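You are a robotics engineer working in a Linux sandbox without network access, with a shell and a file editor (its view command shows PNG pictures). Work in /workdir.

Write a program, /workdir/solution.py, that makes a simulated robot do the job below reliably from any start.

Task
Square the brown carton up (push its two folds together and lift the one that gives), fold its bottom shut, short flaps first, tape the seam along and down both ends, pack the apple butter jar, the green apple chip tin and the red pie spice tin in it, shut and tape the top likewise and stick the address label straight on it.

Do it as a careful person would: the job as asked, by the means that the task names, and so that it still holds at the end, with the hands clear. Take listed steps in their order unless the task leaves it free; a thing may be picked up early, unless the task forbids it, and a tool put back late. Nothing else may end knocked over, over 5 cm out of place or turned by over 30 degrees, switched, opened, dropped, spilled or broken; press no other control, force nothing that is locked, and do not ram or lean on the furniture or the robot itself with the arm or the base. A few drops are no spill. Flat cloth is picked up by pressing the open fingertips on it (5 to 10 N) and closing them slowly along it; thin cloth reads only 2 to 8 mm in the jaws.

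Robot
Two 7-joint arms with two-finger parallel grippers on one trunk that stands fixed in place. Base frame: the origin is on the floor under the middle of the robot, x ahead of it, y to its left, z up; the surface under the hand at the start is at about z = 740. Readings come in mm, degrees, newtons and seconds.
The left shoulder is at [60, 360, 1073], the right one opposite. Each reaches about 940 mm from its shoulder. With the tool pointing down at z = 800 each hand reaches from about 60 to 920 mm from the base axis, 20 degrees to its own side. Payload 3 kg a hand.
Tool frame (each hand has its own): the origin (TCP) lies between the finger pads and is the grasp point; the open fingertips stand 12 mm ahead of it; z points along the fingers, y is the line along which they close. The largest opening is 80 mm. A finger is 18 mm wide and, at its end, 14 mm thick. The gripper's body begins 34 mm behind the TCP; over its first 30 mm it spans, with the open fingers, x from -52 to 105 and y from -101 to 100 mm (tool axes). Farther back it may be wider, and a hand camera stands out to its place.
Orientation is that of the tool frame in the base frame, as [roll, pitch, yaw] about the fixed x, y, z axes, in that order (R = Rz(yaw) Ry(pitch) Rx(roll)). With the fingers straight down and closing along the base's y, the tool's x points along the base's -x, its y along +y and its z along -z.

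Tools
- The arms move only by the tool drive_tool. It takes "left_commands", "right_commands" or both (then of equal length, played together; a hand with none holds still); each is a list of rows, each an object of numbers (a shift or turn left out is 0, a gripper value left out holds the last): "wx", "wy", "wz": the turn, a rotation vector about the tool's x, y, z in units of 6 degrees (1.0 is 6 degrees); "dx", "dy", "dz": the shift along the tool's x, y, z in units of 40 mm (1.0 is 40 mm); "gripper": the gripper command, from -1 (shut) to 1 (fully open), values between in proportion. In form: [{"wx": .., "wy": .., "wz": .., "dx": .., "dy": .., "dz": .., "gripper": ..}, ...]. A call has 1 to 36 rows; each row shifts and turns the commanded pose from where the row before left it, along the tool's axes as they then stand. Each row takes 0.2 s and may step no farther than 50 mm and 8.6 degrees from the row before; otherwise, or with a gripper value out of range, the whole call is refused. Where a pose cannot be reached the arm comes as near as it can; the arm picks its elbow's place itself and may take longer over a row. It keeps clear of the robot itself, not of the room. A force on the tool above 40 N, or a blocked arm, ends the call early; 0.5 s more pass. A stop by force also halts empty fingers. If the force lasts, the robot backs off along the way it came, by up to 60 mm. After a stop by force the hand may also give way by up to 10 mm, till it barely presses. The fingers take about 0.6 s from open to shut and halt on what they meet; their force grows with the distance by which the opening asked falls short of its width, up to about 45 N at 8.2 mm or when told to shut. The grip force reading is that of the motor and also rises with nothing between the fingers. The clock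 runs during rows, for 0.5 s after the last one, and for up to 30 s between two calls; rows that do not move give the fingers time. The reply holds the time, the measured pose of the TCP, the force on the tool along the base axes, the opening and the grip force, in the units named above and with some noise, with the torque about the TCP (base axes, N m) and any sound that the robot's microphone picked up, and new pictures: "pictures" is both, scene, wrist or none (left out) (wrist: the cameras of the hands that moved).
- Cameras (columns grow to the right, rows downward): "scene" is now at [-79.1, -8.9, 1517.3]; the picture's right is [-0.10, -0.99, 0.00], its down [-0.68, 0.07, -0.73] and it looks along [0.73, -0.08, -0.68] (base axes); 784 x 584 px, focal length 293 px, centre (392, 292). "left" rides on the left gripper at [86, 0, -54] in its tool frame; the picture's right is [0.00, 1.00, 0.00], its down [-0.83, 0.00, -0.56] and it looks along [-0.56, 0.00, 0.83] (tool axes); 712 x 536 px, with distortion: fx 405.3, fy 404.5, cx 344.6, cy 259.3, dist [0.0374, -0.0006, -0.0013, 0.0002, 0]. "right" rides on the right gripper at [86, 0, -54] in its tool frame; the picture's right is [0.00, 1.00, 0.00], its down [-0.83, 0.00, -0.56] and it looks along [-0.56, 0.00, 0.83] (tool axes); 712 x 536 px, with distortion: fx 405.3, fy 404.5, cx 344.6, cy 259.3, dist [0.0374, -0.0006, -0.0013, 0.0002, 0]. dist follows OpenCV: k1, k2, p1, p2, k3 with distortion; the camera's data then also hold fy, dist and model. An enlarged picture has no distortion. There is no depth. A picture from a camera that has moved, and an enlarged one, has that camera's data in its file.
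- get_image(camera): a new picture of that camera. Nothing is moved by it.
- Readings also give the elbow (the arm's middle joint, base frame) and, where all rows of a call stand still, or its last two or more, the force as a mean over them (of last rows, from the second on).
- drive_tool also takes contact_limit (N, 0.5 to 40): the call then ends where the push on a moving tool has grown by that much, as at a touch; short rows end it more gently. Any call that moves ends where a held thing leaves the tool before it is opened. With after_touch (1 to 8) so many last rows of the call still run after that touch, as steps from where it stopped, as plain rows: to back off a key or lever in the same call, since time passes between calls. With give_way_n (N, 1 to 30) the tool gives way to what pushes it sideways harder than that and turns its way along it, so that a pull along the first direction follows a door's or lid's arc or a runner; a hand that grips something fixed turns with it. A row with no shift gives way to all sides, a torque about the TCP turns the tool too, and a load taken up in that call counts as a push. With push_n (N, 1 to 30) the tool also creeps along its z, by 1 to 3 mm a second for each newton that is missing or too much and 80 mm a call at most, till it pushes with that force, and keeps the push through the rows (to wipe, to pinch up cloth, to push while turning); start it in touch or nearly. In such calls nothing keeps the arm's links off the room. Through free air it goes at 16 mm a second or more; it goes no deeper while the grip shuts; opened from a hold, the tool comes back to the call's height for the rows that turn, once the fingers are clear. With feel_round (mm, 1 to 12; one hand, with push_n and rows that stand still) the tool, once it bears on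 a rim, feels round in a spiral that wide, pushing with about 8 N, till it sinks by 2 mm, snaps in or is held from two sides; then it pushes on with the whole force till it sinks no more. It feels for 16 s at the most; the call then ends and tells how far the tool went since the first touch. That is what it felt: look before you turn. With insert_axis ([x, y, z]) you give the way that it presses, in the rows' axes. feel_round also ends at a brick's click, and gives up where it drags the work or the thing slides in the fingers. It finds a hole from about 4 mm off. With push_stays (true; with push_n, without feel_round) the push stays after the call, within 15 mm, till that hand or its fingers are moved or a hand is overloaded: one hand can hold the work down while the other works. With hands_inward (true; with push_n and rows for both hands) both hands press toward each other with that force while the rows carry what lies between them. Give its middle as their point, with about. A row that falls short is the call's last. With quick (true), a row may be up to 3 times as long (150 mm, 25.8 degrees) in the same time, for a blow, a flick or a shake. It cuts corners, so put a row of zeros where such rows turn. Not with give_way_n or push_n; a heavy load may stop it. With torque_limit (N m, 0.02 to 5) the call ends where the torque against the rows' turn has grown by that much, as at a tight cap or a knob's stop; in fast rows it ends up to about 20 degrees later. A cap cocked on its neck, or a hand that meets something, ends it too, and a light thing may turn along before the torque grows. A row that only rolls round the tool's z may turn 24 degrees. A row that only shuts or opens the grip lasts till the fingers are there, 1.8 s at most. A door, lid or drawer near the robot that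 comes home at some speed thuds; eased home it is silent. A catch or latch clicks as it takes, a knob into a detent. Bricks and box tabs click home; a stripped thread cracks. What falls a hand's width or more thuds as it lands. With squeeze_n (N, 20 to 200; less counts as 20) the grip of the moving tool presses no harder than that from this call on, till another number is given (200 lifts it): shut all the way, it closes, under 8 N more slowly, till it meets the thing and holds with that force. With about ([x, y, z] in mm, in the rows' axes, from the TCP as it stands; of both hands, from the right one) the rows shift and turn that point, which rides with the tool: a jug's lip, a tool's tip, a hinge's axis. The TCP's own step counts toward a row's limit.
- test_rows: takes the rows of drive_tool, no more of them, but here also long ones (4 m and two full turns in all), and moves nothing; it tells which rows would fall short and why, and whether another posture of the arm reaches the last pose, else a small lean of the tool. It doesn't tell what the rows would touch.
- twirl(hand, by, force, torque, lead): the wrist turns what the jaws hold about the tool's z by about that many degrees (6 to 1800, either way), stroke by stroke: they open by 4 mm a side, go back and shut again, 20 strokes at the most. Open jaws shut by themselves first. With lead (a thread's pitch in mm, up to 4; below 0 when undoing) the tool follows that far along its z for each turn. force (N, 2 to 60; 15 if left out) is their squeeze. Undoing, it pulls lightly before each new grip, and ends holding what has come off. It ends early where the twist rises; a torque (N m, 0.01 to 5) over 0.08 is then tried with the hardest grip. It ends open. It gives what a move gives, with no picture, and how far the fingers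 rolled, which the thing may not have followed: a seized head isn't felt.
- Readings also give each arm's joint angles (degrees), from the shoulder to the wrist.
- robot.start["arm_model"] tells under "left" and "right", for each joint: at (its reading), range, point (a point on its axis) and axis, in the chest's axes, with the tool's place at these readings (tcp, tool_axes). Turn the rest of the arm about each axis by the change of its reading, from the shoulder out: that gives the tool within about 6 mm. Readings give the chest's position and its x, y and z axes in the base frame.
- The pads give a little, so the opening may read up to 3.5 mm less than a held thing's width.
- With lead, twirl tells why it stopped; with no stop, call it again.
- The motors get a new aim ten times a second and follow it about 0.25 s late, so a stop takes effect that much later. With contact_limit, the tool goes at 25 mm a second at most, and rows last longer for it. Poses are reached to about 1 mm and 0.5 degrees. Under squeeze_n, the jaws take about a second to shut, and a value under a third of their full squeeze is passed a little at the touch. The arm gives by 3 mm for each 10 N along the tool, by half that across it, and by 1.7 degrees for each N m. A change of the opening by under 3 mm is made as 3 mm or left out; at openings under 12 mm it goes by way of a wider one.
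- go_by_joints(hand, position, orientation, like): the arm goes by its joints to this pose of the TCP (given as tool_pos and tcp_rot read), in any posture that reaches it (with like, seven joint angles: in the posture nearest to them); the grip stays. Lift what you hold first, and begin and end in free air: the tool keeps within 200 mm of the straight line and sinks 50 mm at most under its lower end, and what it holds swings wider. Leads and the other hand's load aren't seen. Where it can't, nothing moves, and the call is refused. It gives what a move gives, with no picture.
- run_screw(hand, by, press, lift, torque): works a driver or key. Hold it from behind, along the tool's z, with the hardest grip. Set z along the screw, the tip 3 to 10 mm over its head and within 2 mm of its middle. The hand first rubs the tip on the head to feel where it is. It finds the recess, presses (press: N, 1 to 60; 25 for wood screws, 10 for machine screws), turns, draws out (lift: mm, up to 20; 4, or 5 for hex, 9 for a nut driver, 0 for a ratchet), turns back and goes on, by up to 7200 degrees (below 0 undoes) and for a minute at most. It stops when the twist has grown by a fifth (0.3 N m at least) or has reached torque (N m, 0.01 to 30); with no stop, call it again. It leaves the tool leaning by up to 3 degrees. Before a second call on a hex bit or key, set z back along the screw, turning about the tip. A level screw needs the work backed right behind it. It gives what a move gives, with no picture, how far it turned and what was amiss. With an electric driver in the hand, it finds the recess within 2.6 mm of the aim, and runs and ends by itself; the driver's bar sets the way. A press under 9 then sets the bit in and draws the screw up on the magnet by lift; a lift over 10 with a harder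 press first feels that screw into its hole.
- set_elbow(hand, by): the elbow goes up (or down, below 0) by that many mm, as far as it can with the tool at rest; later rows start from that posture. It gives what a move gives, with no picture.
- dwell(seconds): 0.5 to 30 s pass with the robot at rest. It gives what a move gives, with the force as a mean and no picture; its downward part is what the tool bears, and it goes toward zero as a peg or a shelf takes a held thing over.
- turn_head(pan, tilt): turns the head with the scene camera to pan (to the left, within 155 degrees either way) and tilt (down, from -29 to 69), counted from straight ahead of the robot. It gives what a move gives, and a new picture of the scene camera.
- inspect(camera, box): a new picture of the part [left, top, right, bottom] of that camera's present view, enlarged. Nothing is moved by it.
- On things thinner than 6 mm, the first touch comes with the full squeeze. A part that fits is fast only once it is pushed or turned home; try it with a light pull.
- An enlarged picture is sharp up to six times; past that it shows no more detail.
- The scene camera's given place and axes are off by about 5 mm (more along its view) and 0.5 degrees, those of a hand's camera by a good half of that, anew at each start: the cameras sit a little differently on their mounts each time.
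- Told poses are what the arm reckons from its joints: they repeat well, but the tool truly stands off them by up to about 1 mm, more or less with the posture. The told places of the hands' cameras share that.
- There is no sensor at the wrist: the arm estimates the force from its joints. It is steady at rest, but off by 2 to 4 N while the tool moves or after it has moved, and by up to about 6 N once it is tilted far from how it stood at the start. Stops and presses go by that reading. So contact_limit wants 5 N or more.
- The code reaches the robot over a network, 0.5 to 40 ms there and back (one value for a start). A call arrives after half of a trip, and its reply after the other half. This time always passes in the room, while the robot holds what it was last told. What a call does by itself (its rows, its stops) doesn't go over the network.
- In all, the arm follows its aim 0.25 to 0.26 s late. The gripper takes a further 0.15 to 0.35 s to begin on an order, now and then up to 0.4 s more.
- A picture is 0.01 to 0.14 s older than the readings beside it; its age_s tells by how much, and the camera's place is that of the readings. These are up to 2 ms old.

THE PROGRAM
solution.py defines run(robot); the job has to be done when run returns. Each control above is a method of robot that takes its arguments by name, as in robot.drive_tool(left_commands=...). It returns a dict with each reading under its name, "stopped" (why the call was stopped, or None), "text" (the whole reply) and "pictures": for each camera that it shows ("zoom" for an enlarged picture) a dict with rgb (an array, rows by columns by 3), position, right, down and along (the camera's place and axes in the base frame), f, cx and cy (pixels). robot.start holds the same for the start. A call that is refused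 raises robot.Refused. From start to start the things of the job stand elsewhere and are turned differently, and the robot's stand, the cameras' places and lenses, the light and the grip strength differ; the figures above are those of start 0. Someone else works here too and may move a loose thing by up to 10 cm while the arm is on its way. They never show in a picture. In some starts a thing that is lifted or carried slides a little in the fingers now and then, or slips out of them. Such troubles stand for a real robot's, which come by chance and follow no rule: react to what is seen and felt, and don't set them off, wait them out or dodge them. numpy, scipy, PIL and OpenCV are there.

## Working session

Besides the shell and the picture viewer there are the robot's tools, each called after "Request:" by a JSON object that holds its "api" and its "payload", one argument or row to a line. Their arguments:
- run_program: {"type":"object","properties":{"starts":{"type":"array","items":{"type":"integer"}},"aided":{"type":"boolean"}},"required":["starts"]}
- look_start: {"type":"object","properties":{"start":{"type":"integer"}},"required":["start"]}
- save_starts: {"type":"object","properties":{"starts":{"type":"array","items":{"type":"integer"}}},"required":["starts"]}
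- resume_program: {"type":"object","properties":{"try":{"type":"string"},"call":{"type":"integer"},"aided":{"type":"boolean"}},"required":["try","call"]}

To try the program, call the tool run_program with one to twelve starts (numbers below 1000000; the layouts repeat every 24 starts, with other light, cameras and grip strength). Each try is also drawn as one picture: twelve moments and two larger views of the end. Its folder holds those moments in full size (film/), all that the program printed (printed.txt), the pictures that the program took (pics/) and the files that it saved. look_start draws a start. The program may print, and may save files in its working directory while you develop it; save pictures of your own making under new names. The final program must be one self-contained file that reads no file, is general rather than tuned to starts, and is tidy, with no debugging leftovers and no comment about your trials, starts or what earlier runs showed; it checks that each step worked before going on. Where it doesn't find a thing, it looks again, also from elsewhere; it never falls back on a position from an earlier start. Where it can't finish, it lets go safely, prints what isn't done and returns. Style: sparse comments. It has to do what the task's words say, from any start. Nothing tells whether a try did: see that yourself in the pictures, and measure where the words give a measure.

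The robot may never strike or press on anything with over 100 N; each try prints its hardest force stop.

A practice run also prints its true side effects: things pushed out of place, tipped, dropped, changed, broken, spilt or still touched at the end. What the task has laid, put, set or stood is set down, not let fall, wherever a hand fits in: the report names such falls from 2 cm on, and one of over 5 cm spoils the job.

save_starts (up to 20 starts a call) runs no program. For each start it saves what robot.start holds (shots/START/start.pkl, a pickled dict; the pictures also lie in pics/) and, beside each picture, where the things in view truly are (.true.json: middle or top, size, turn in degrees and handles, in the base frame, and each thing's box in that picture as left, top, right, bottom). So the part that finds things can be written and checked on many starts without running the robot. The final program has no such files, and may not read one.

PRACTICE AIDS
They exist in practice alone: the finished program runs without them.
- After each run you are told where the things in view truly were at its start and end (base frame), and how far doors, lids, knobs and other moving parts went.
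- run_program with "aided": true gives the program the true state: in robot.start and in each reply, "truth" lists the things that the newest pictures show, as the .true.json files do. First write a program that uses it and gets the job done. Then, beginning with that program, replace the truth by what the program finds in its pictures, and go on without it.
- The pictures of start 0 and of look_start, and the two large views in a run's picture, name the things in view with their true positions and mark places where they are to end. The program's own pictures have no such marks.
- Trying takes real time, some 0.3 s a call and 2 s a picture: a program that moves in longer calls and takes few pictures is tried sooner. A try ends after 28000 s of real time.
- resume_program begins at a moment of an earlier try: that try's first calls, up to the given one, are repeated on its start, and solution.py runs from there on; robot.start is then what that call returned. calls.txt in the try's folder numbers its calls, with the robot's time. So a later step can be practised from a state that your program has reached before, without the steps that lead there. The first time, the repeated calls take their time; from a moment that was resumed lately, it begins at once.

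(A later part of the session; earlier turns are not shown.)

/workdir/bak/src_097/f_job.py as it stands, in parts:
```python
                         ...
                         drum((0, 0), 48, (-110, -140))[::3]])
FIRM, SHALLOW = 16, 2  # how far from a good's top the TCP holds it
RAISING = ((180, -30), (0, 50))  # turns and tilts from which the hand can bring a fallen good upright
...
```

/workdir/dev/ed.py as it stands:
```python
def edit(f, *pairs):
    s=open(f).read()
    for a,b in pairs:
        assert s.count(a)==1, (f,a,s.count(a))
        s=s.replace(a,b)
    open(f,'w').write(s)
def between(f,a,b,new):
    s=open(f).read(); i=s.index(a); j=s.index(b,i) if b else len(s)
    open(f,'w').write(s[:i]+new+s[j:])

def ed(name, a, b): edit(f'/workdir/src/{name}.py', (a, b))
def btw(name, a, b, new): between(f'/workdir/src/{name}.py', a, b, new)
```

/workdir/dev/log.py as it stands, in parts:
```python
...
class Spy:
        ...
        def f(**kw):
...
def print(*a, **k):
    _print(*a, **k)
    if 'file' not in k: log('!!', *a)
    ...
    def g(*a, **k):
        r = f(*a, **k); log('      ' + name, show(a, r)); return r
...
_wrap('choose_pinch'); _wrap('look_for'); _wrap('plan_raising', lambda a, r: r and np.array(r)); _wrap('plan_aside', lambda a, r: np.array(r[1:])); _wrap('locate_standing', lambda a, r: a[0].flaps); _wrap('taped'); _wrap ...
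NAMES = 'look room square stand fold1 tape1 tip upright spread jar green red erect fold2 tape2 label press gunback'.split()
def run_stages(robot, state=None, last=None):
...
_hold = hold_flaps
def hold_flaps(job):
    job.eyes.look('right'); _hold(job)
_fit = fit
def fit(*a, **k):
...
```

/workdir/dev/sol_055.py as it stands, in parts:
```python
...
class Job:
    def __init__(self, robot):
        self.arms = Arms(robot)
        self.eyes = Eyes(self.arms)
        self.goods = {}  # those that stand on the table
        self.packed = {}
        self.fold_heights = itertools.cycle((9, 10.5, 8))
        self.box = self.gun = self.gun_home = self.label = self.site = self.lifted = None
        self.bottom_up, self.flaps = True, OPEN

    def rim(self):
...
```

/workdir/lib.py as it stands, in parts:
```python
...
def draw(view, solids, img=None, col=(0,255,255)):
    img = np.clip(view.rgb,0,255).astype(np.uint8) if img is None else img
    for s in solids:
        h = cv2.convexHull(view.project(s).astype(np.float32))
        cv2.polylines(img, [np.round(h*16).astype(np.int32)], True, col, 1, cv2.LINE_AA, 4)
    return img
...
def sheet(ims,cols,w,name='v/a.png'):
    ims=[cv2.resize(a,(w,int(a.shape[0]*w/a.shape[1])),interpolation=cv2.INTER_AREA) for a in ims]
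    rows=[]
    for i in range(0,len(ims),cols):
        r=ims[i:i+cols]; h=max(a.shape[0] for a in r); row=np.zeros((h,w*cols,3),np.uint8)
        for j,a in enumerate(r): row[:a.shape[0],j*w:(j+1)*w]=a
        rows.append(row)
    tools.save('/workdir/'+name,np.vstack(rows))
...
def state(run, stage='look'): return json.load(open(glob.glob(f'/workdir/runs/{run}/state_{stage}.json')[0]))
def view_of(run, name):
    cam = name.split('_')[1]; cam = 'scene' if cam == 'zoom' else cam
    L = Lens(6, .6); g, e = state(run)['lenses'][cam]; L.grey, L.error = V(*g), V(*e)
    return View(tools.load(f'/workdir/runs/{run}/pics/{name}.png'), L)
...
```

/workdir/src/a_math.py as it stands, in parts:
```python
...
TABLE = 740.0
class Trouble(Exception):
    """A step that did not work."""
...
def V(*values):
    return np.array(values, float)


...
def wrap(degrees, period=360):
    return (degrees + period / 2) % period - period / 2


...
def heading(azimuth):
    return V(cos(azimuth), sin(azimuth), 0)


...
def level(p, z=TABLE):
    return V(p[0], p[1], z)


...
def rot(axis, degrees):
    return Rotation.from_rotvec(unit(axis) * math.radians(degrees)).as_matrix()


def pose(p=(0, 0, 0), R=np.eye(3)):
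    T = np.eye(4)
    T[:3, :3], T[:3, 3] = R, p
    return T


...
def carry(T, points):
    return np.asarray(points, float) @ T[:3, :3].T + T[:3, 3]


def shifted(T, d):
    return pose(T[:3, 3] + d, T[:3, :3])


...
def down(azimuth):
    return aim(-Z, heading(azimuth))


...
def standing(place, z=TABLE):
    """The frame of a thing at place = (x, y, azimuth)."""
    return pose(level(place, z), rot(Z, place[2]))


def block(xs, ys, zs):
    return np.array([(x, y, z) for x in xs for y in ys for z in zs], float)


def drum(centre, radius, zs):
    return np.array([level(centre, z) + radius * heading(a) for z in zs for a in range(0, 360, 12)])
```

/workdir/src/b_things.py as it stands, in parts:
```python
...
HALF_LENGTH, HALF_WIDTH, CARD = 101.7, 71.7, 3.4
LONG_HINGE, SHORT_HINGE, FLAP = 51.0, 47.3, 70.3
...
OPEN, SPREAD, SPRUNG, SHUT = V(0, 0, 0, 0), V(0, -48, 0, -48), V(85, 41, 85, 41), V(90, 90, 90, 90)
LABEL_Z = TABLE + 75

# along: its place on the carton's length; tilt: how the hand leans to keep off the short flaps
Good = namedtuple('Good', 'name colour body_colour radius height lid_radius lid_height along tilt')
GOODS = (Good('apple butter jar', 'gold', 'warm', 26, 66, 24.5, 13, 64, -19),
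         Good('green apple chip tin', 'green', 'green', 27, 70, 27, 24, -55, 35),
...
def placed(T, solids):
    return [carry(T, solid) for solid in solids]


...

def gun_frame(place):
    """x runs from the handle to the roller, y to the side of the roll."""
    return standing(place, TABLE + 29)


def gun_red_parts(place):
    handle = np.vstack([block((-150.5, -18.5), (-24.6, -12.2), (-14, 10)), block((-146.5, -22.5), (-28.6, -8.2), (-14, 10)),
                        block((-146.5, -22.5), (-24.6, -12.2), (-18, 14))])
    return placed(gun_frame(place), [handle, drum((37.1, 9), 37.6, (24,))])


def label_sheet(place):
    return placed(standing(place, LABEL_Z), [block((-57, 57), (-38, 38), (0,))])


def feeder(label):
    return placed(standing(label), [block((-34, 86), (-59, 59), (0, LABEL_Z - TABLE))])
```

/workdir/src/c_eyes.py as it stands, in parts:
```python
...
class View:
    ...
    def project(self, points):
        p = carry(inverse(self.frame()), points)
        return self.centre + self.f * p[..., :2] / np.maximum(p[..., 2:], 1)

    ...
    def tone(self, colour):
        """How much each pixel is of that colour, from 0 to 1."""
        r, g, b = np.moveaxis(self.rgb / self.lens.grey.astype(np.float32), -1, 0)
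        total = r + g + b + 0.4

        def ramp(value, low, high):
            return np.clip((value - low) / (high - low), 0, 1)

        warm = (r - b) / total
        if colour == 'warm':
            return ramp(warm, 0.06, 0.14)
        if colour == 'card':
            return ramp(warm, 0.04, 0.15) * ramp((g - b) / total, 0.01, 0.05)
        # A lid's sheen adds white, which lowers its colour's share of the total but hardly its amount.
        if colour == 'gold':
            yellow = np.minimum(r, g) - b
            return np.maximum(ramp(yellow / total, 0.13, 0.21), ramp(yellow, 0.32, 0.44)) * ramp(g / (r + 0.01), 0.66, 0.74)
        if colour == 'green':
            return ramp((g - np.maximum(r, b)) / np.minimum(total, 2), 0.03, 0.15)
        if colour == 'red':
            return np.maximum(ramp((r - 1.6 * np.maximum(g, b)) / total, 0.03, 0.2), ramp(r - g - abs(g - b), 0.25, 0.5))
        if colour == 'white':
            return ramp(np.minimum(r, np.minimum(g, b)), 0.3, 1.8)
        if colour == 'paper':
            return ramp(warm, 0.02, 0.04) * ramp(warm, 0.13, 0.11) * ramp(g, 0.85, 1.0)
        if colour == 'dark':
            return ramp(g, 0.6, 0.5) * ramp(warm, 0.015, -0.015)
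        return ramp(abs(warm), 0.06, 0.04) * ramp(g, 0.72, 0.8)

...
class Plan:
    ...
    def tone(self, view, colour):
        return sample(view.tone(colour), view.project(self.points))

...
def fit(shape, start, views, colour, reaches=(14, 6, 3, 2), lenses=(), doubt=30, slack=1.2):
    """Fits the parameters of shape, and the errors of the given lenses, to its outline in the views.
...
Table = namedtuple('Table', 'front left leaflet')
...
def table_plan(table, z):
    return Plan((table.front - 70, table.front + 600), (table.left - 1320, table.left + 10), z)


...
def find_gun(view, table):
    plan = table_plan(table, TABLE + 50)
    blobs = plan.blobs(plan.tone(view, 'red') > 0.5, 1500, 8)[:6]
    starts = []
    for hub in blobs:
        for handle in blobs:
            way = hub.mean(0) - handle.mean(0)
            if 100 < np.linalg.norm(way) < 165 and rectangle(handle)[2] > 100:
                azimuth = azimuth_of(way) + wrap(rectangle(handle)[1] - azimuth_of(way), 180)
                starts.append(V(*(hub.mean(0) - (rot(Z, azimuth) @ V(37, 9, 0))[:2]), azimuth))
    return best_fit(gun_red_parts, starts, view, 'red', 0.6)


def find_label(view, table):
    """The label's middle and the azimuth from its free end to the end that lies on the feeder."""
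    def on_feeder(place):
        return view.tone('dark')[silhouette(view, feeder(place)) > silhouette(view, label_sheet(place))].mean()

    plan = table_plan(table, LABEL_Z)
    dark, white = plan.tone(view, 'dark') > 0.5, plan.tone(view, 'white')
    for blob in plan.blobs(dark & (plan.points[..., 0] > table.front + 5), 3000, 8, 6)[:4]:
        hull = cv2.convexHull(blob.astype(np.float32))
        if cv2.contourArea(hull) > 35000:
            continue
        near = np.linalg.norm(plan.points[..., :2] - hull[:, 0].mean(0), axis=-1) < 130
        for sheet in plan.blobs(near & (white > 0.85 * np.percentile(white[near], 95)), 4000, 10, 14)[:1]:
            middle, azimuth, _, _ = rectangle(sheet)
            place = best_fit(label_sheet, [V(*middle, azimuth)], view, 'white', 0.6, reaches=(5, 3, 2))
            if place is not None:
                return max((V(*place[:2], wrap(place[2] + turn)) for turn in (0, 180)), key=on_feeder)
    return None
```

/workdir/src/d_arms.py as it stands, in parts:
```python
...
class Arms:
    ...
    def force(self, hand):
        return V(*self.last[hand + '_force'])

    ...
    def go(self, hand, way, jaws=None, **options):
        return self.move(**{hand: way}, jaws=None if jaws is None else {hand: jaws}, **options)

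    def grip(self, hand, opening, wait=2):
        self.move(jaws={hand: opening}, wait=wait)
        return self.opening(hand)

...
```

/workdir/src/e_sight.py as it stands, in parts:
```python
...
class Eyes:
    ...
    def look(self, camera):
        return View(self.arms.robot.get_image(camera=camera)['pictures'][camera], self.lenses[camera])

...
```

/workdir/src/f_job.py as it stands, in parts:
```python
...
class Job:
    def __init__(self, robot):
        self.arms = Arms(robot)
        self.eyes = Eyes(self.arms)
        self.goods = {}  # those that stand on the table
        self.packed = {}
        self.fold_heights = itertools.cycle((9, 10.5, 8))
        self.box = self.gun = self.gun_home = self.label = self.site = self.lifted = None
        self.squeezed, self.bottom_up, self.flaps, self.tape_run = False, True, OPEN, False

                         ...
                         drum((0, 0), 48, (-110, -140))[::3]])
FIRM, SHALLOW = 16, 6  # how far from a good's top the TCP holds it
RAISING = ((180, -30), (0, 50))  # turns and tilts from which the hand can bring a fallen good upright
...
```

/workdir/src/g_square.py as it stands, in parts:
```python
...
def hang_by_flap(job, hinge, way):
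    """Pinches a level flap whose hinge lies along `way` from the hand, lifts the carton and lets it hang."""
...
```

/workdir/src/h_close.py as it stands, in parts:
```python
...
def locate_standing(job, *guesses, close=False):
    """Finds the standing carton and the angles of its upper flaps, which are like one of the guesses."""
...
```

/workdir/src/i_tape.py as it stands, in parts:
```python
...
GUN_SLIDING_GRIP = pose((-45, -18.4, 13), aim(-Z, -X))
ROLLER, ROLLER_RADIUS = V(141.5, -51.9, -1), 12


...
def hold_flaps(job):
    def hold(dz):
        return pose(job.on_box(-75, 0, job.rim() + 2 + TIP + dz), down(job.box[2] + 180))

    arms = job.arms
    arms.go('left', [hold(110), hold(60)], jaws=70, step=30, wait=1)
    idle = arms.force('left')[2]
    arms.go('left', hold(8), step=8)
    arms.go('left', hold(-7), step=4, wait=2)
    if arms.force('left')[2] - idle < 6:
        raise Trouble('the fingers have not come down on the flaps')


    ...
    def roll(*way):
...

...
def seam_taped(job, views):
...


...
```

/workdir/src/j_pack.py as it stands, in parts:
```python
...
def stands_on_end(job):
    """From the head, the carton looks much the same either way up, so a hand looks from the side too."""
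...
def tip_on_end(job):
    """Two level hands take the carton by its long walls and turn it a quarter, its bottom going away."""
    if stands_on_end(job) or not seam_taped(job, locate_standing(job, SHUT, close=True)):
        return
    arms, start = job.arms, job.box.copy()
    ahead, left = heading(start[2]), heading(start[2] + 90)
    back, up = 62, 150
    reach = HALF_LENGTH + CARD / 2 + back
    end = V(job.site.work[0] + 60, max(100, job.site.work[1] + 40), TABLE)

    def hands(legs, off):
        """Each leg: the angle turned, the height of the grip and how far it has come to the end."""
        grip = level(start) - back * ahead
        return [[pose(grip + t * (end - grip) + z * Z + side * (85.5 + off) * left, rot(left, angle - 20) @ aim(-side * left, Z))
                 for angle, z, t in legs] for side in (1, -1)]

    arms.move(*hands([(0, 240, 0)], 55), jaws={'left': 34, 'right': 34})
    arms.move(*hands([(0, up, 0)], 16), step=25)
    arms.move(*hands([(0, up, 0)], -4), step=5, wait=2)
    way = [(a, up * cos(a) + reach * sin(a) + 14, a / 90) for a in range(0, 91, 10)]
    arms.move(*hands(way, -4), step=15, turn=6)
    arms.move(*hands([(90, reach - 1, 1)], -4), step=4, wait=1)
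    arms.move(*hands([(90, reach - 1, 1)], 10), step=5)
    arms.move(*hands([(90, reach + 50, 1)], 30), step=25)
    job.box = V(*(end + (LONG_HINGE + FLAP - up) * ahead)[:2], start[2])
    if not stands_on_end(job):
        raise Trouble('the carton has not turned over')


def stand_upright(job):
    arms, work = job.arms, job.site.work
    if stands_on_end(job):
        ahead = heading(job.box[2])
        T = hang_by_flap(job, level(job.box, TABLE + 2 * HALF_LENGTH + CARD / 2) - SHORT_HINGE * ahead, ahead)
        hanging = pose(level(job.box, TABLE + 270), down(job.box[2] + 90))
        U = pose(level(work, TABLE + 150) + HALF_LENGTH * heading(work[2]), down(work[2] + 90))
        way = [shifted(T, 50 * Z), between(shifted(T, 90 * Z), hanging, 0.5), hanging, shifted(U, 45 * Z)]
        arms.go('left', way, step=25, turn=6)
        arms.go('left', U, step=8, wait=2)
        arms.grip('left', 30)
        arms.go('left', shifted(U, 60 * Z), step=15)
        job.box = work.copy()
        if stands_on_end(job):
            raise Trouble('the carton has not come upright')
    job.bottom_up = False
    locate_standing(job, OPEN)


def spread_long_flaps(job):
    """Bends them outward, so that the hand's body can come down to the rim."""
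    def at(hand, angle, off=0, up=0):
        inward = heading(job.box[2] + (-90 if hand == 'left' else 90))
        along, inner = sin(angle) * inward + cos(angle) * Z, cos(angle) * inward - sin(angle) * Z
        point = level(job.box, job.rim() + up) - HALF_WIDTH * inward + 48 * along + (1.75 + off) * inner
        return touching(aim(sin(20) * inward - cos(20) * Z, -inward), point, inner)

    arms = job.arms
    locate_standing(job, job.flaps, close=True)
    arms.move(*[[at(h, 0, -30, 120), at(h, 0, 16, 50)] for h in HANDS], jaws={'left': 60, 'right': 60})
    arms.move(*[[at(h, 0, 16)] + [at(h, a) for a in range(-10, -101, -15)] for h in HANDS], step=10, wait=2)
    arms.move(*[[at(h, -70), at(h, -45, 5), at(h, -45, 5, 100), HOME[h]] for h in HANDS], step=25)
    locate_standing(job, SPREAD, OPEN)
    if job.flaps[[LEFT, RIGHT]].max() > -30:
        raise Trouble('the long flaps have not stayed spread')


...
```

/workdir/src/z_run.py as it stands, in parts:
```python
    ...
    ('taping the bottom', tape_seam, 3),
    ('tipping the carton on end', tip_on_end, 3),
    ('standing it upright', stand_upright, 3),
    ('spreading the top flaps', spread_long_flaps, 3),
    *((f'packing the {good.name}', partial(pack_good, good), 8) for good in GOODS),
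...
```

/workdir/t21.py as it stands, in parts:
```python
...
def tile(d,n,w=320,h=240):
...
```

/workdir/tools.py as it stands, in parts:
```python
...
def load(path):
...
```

```bash
cd /workdir/dev && python3 - <<'E'
from ed import *
ed('f_job','FIRM, SHALLOW = 16, 6','FIRM, SHALLOW = 16, 2')
ed('f_job',"self.squeezed, self.bottom_up, self.flaps, self.tape_run = False, True, OPEN, False","self.bottom_up, self.flaps = True, OPEN\n        self.squeezed = self.tape_run = self.tipped = False")
ed('i_tape','''def hold_flaps(job):
    def hold(dz):''','''def hold_flaps(job):
    """Presses the long flaps down near the robot, and tells whether the fingers have met them."""
    def hold(dz):''')
ed('i_tape','''    if arms.force('left')[2] - idle < 6:
        raise Trouble('the fingers have not come down on the flaps')
''','''    return arms.force('left')[2] - idle > 6
''')
ed('i_tape','''            hold_flaps(job)
''','''            if not hold_flaps(job):
                raise Trouble('the fingers have not come down on the flaps')
''')
ed('j_pack','''    if stands_on_end(job) or not seam_taped(job, locate_standing(job, SHUT, close=True)):
        return
    arms, start''','''    locate_standing(job, SHUT, close=True)
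    job.tipped = True
    arms, start''')
btw('j_pack','def stand_upright(job):','def spread_long_flaps','''def stand_upright(job):
    arms, work, ahead = job.arms, job.site.work, heading(job.box[2])
    T = hang_by_flap(job, level(job.box, TABLE + 2 * HALF_LENGTH + CARD / 2) - SHORT_HINGE * ahead, ahead)
    hanging = pose(level(job.box, TABLE + 270), down(job.box[2] + 90))
    U = pose(level(work, TABLE + 150) + HALF_LENGTH * heading(work[2]), down(work[2] + 90))
    way = [shifted(T, 50 * Z), between(shifted(T, 90 * Z), hanging, 0.5), hanging, shifted(U, 45 * Z)]
    arms.go('left', way, step=25, turn=6)
    arms.go('left', U, step=8, wait=2)
    arms.grip('left', 30)
    arms.go('left', shifted(U, 60 * Z), step=15)
    job.box = work.copy()
    if stands_on_end(job):
        raise Trouble('the carton has not come upright')


def turn_over(job):
    """After a mishap the carton may stand either way up; the fingers then feel for its shut flaps."""
    if stands_on_end(job):
        stand_upright(job)
    elif not job.tipped or hold_flaps(job):
        tip_on_end(job)
        stand_upright(job)
    job.bottom_up, job.flaps = False, OPEN


''')
ed('z_run','''    ('tipping the carton on end', tip_on_end, 3),
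    ('standing it upright', stand_upright, 3),
''','''    ('turning the carton over', turn_over, 5),
''')
edit('log.py',("tape1 tip upright","tape1 upright"),("job.eyes.look('right'); _hold(job)","job.eyes.look('right'); return _hold(job)"))
E
cd /workdir; grep -n "seam_taped" src/*; sed -n '/^def hang_by_flap/,/^def stand_bottom_up/p' src/g_square.py
for r in 061_start1 070_start0 075_start26 098_start185; do ls runs/$r/pics | grep png | sort -n | tail -12 | tr '\n' ' '; echo; done
```

```text
src/i_tape.py:227:def seam_taped(job, views):
src/i_tape.py:238:    if not (seam_taped(job, views) and end_taped(views[0], -wall)):
def hang_by_flap(job, hinge, way):
    """Pinches a level flap whose hinge lies along `way` from the hand, lifts the carton and lets it hang."""
    arms = job.arms
    R = aim(cos(20) * way - sin(20) * Z, np.cross(Z, way))
    T = pose(hinge - 47 * R[:, 2], R)
    arms.swing('left', shifted(T, 130 * Z - 110 * R[:, 2]), wrist_over('left', T)[1])
    arms.go('left', [shifted(T, 50 * Z - 80 * R[:, 2]), shifted(T, -55 * R[:, 2])], jaws=78)
    arms.go('left', T, step=15)
    if not 1 < arms.grip('left', 0, wait=3) < 7:
        raise Trouble('the fingers missed the flap')
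    return T


def stand_bottom_up(job):
482_right.png 485_right.png 488_zoom.png 489_zoom.png 491_right.png 493_right.png 495_right.png 498_zoom.png 499_zoom.png 501_right.png 503_right.png 505_right.png 
470_right.png 472_right.png 475_zoom.png 476_zoom.png 478_right.png 480_right.png 482_right.png 485_zoom.png 486_zoom.png 488_right.png 490_right.png 492_right.png 
222_zoom.png 223_zoom.png 229_zoom.png 230_zoom.png 235_zoom.png 238_left.png 240_zoom.png 241_zoom.png 246_zoom.png 247_zoom.png 253_zoom.png 254_zoom.png 
451_left.png 453_zoom.png 455_right.png 463_left.png 467_left.png 475_zoom.png 477_left.png 493_zoom.png 495_left.png 497_zoom.png 502_zoom.png 507_zoom.png 
```

```bash
cd /workdir && python3 - <<'E'
from lib import *
L=[('061_start1',['498_zoom','501_right','503_right','505_right']),('070_start0',['485_zoom','488_right','490_right','492_right'])]
ims=[tools.load(f'runs/{r}/pics/{n}.png')['rgb'] for r,ns in L for n in ns]
ims+= [tools.load(f'runs/075_start26/pics/254_zoom.png')['rgb'],tools.load(f'runs/075_start26/pics/253_zoom.png')['rgb'],tools.load(f'runs/098_start185/pics/507_zoom.png')['rgb'],tools.load(f'runs/098_start185/pics/495_left.png')['rgb']]
sheet(ims,4,480)
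E
```

```text
(no output)
```

View /workdir/v/a.png

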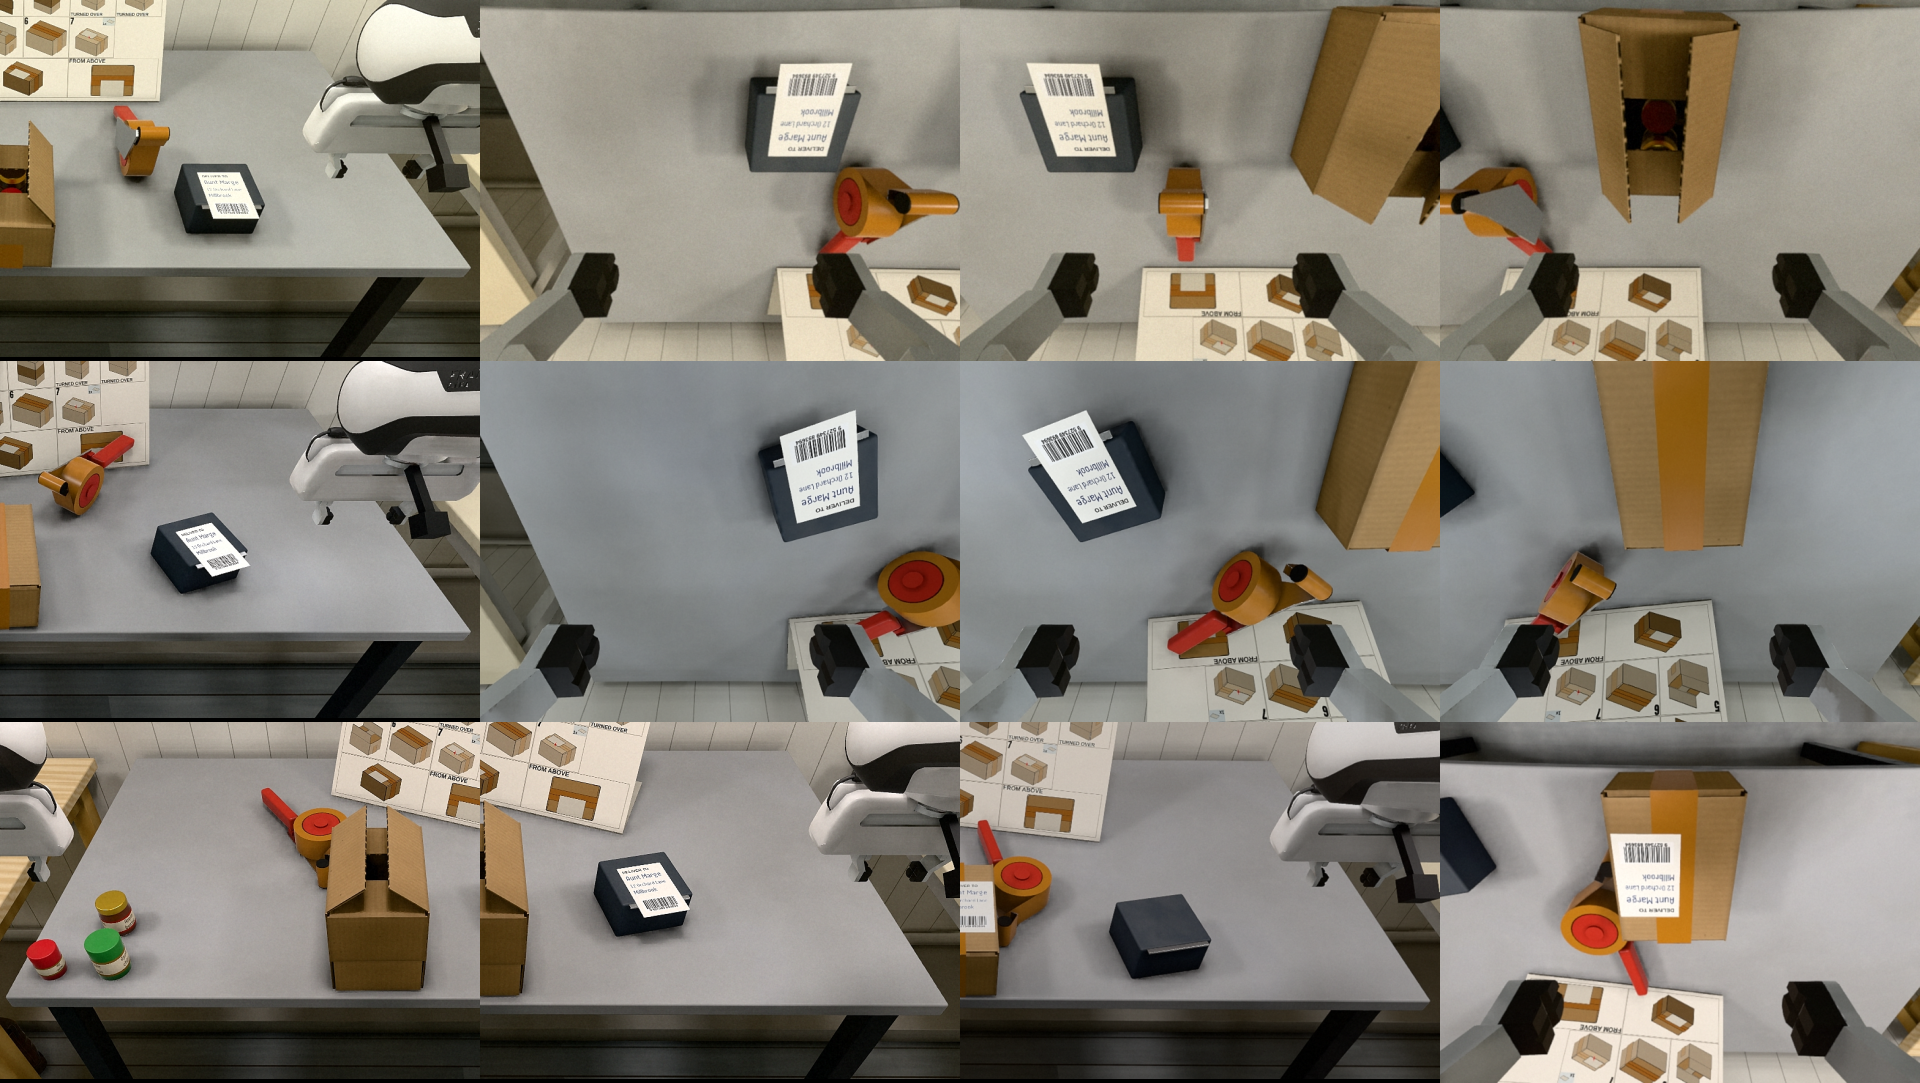

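```bash
cd /workdir
ls runs/085_start29 runs/085_start29/pics runs/061_start1/*.json runs/070_start0/*.json runs/075_start26/*.json | tr '\n' ' '
python3 - <<'E'
from lib import *
ims=[]
for r,n in [('061_start1','503_right'),('061_start1','501_right'),('070_start0','490_right'),('070_start0','492_right'),('099_start186','265_right'),('099_start186','267_right')]:
    v=view_of(r,n); rr,g,b=np.moveaxis(v.rgb/v.lens.grey.astype(np.float32),-1,0); total=rr+g+b+0.4
    w=(rr-b)/total
    ims.append(cv2.applyColorMap(np.clip(w*255/0.6,0,255).astype(np.uint8),cv2.COLORMAP_TURBO)[...,::-1].copy())
    bar=cv2.applyColorMap(np.tile(np.linspace(0,255,600).astype(np.uint8),(14,1)),cv2.COLORMAP_TURBO)[...,::-1].copy(); bar[:,::100]=255; ims[-1][:14,:600]=bar
sheet(ims,3,600)
E
```

```text
runs/061_start1/state_erect.json runs/061_start1/state_fold1.json runs/061_start1/state_fold2.json runs/061_start1/state_green.json runs/061_start1/state_jar.json runs/061_start1/state_look.json runs/061_start1/state_red.json runs/061_start1/state_room.json runs/061_start1/state_spread.json runs/061_start1/state_square.json runs/061_start1/state_stand.json runs/061_start1/state_tape1.json runs/061_start1/state_tip.json runs/061_start1/state_upright.json runs/070_start0/state_erect.json runs/070_start0/state_fold1.json runs/070_start0/state_fold2.json runs/070_start0/state_green.json runs/070_start0/state_jar.json runs/070_start0/state_look.json runs/070_start0/state_red.json runs/070_start0/state_room.json runs/070_start0/state_spread.json runs/070_start0/state_square.json runs/070_start0/state_stand.json runs/070_start0/state_tape1.json runs/070_start0/state_tape2.json runs/070_start0/state_tip.json runs/070_start0/state_upright.json runs/075_start26/state_fold1.json runs/075_start26/state_look.json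 runs/075_start26/state_room.json runs/075_start26/state_square.json runs/075_start26/state_stand.json  runs/085_start29: calls.txt film film.png log.txt pics printed.txt solution.py state_look.json  runs/085_start29/pics: 000_left.json 000_left.png 000_right.json 000_right.png 000_scene.json 000_scene.png 002_scene.json 002_scene.png 003_zoom.json 003_zoom.png 005_left.json 005_left.png 008_left.json 008_left.png 013_right.json 013_right.png 015_right.json 015_right.png 018_zoom.json 018_zoom.png 019_zoom.json 019_zoom.png 020_zoom.json 020_zoom.png 021_zoom.json 021_zoom.png 022_zoom.json 022_zoom.png 023_zoom.json 023_zoom.png 025_right.json 025_right.png 036_zoom.json 036_zoom.png 038_right.json 038_right.png 050_zoom.json 050_zoom.png 
```

View /workdir/v/a.png

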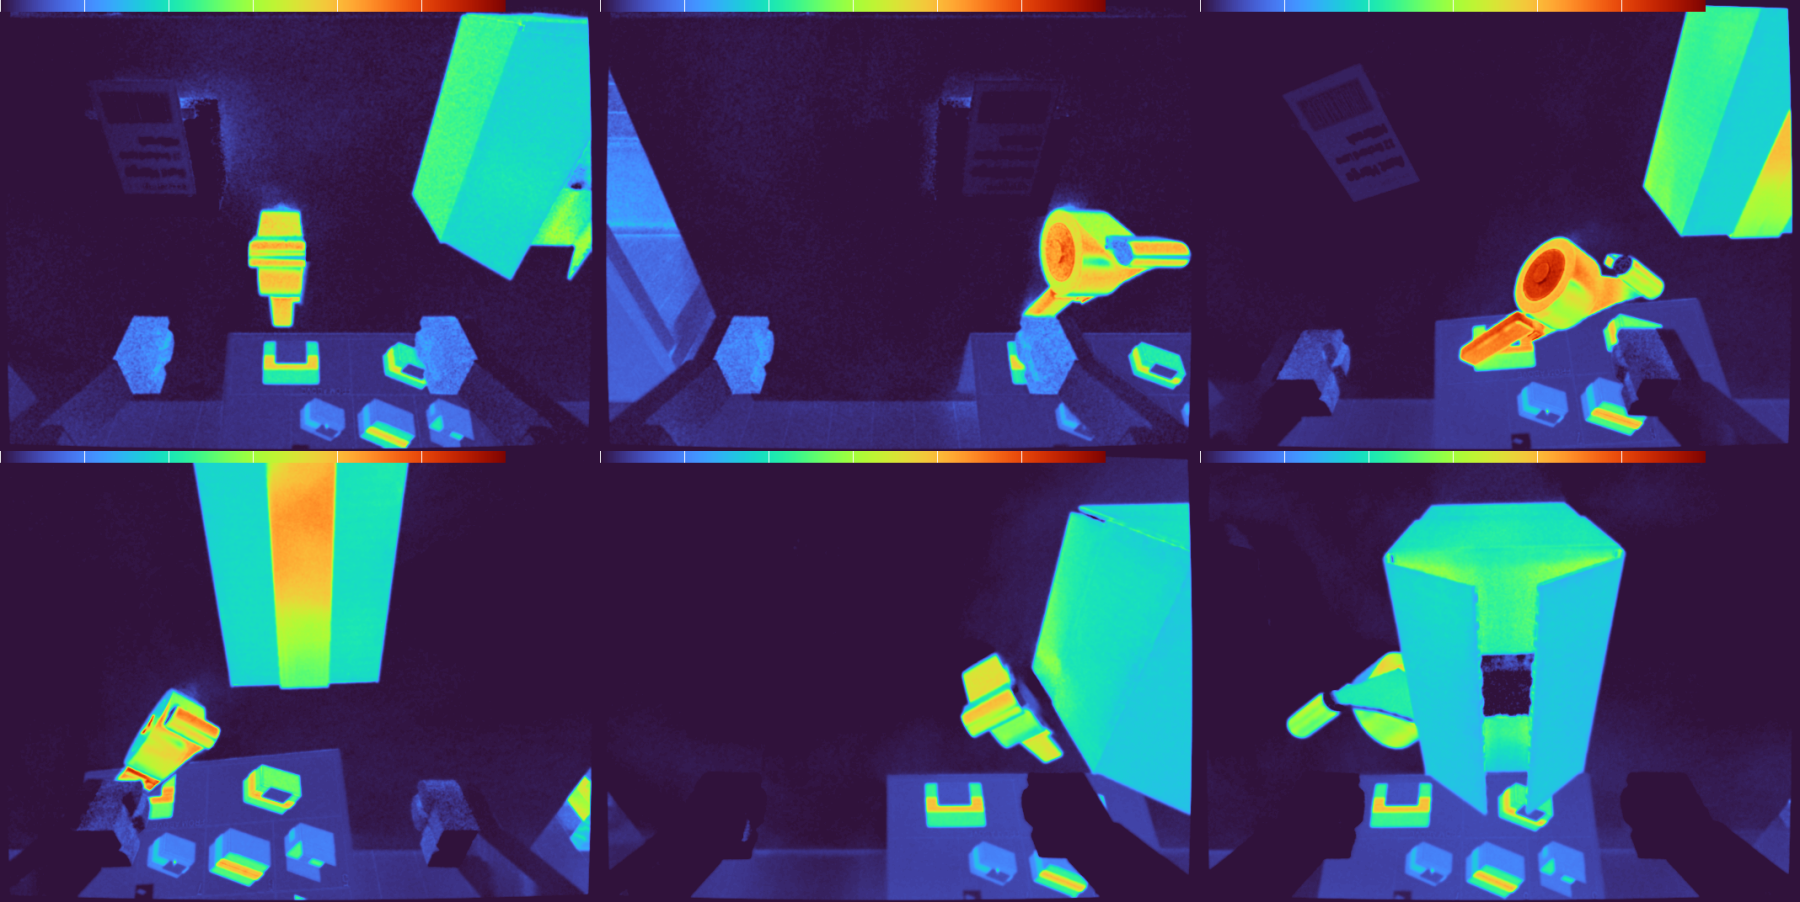

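```bash
cd /workdir/dev && python3 - <<'E'
from ed import *
ed('c_eyes',"""        if colour == 'card':""","""        if colour == 'vivid':
            return ramp(warm, 0.2, 0.33)
        if colour == 'card':""")
btw('b_things','def gun_frame(place):','def label_sheet','''def gun_frame(place):
    """x runs from the handle to the roller, y to the side of the roll.

    A gun that stands on the rim of its roll has a fourth value, the angle by which its nose rises.
    """
    if len(place) == 3:
        return standing(place, TABLE + 29)
    return standing(place, TABLE + ROLL_RADIUS) @ pose(R=rot(Y, -place[3]) @ rot(X, -90)) @ pose(-HUB)


def gun_red_parts(place):
    return placed(gun_frame(place), [HANDLE, drum(HUB, 37.6, (24,))])


def gun_vivid_parts(place):
    tape = np.vstack([drum(ROLLER, ROLLER_RADIUS, (-24, 22)), drum(HUB + 44 * heading(35), 10, (-24, 24))])
    return placed(gun_frame(place), [HANDLE, drum(HUB, ROLL_RADIUS, (-24, 24)), tape])


''')
ed('b_things',"LABEL_Z = TABLE + 75\n","""LABEL_Z = TABLE + 75
HANDLE = np.vstack([block((-150.5, -18.5), (-24.6, -12.2), (-14, 10)), block((-146.5, -22.5), (-28.6, -8.2), (-14, 10)),
                    block((-146.5, -22.5), (-24.6, -12.2), (-18, 14))])
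HUB, ROLL_RADIUS, ROLLER, ROLLER_RADIUS = V(37.1, 9, 0), 54, V(141.5, -51.9, -1), 12
""")
ed('i_tape',"ROLLER, ROLLER_RADIUS = V(141.5, -51.9, -1), 12\n","")
ed('c_eyes',"(rot(Z, azimuth) @ V(37, 9, 0))[:2]","(rot(Z, azimuth) @ HUB)[:2]")
ed('c_eyes',"def find_label(view, table):",'''def find_gun_on_edge(view, table):
    plan = table_plan(table, TABLE + 80)
    blobs = plan.blobs(plan.tone(view, 'vivid') > 0.7, 2500, 20)[:4]
    starts = [V(*blob.mean(0), azimuth, rise) for blob in blobs for azimuth in range(0, 360, 30) for rise in (22, -15)]
    return best_fit(gun_vivid_parts, starts, view, 'vivid', 0.55, reaches=(30, 20, 12, 6, 3, 2), slack=2)


def find_label(view, table):''')
E
cd /workdir; cat > t25.py <<'E'
from lib import *
def table_of(r):
    t=state(r)['table']; return Table(t[0],t[1],None if t[2] is None else np.array(t[2]))
def best_fit(shape, starts, view, colour, least, **options):
    fits = sorted([fit(shape, start, [view], colour, **options) for start in starts],key=lambda f:-f[1])
    print('   ',len(starts),[(f[0].round().tolist(),round(float(f[1]),2)) for f in fits[:1]+[g for g in fits if abs(wrap(g[0][2]-fits[0][0][2]))>25][:1]])
    return fits[0][0] if fits else None
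import lib; lib.best_fit=best_fit
if __name__=='__main__':
    ims=[]
    for r,n in [('061_start1','498_zoom'),('061_start1','501_right'),('061_start1','503_right'),('061_start1','505_right'),('070_start0','485_zoom'),('070_start0','488_right'),('070_start0','490_right'),('070_start0','492_right'),('099_start186','260_zoom'),('099_start186','263_right'),('099_start186','265_right'),('099_start186','267_right')]:
        v=view_of(r,n); t=time.time(); print(r,n); p=find_gun_on_edge(v,table_of(r)); 
        if p is not None:
            im=draw(v,gun_vivid_parts(p)); c=v.project(carry(gun_frame(p),V(0,0,0))).astype(int); c=np.clip(c,130,v.size.astype(int)-130)
            ims.append(im[c[1]-130:c[1]+130,c[0]-130:c[0]+130])
        else: ims.append(np.zeros((260,260,3),np.uint8))
    sheet(ims,4,400)
E
time python3 t25.py
```

```text
061_start1 498_zoom
    24 [([809.0, -265.0, 179.0, 23.0], 0.49), ([810.0, -275.0, -9.0, -36.0], 0.45)]
061_start1 501_right
    24 [([809.0, -265.0, 184.0, 27.0], 0.66), ([797.0, -258.0, 261.0, 18.0], 0.65)]
061_start1 503_right
    0 []
061_start1 505_right
    0 []
070_start0 485_zoom
    48 [([831.0, -161.0, 140.0, 6.0], 0.8), ([826.0, -169.0, -20.0, -37.0], 0.65)]
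070_start0 488_right
    24 [([828.0, -161.0, 138.0, 5.0], 0.64), ([828.0, -161.0, 312.0, 11.0], 0.59)]
070_start0 490_right
    48 [([827.0, -161.0, 140.0, 5.0], 0.68), ([824.0, -152.0, 245.0, 28.0], 0.68)]
070_start0 492_right
    48 [([561.0, 10.0, 181.0, 126.0], 0.92), ([584.0, 11.0, 363.0, 2.0], 0.89)]
099_start186 260_zoom
    0 []
099_start186 263_right
    0 []
099_start186 265_right
    0 []
099_start186 267_right
    0 []
real	0m9.151s
user	0m9.188s
sys	0m0.192s
```

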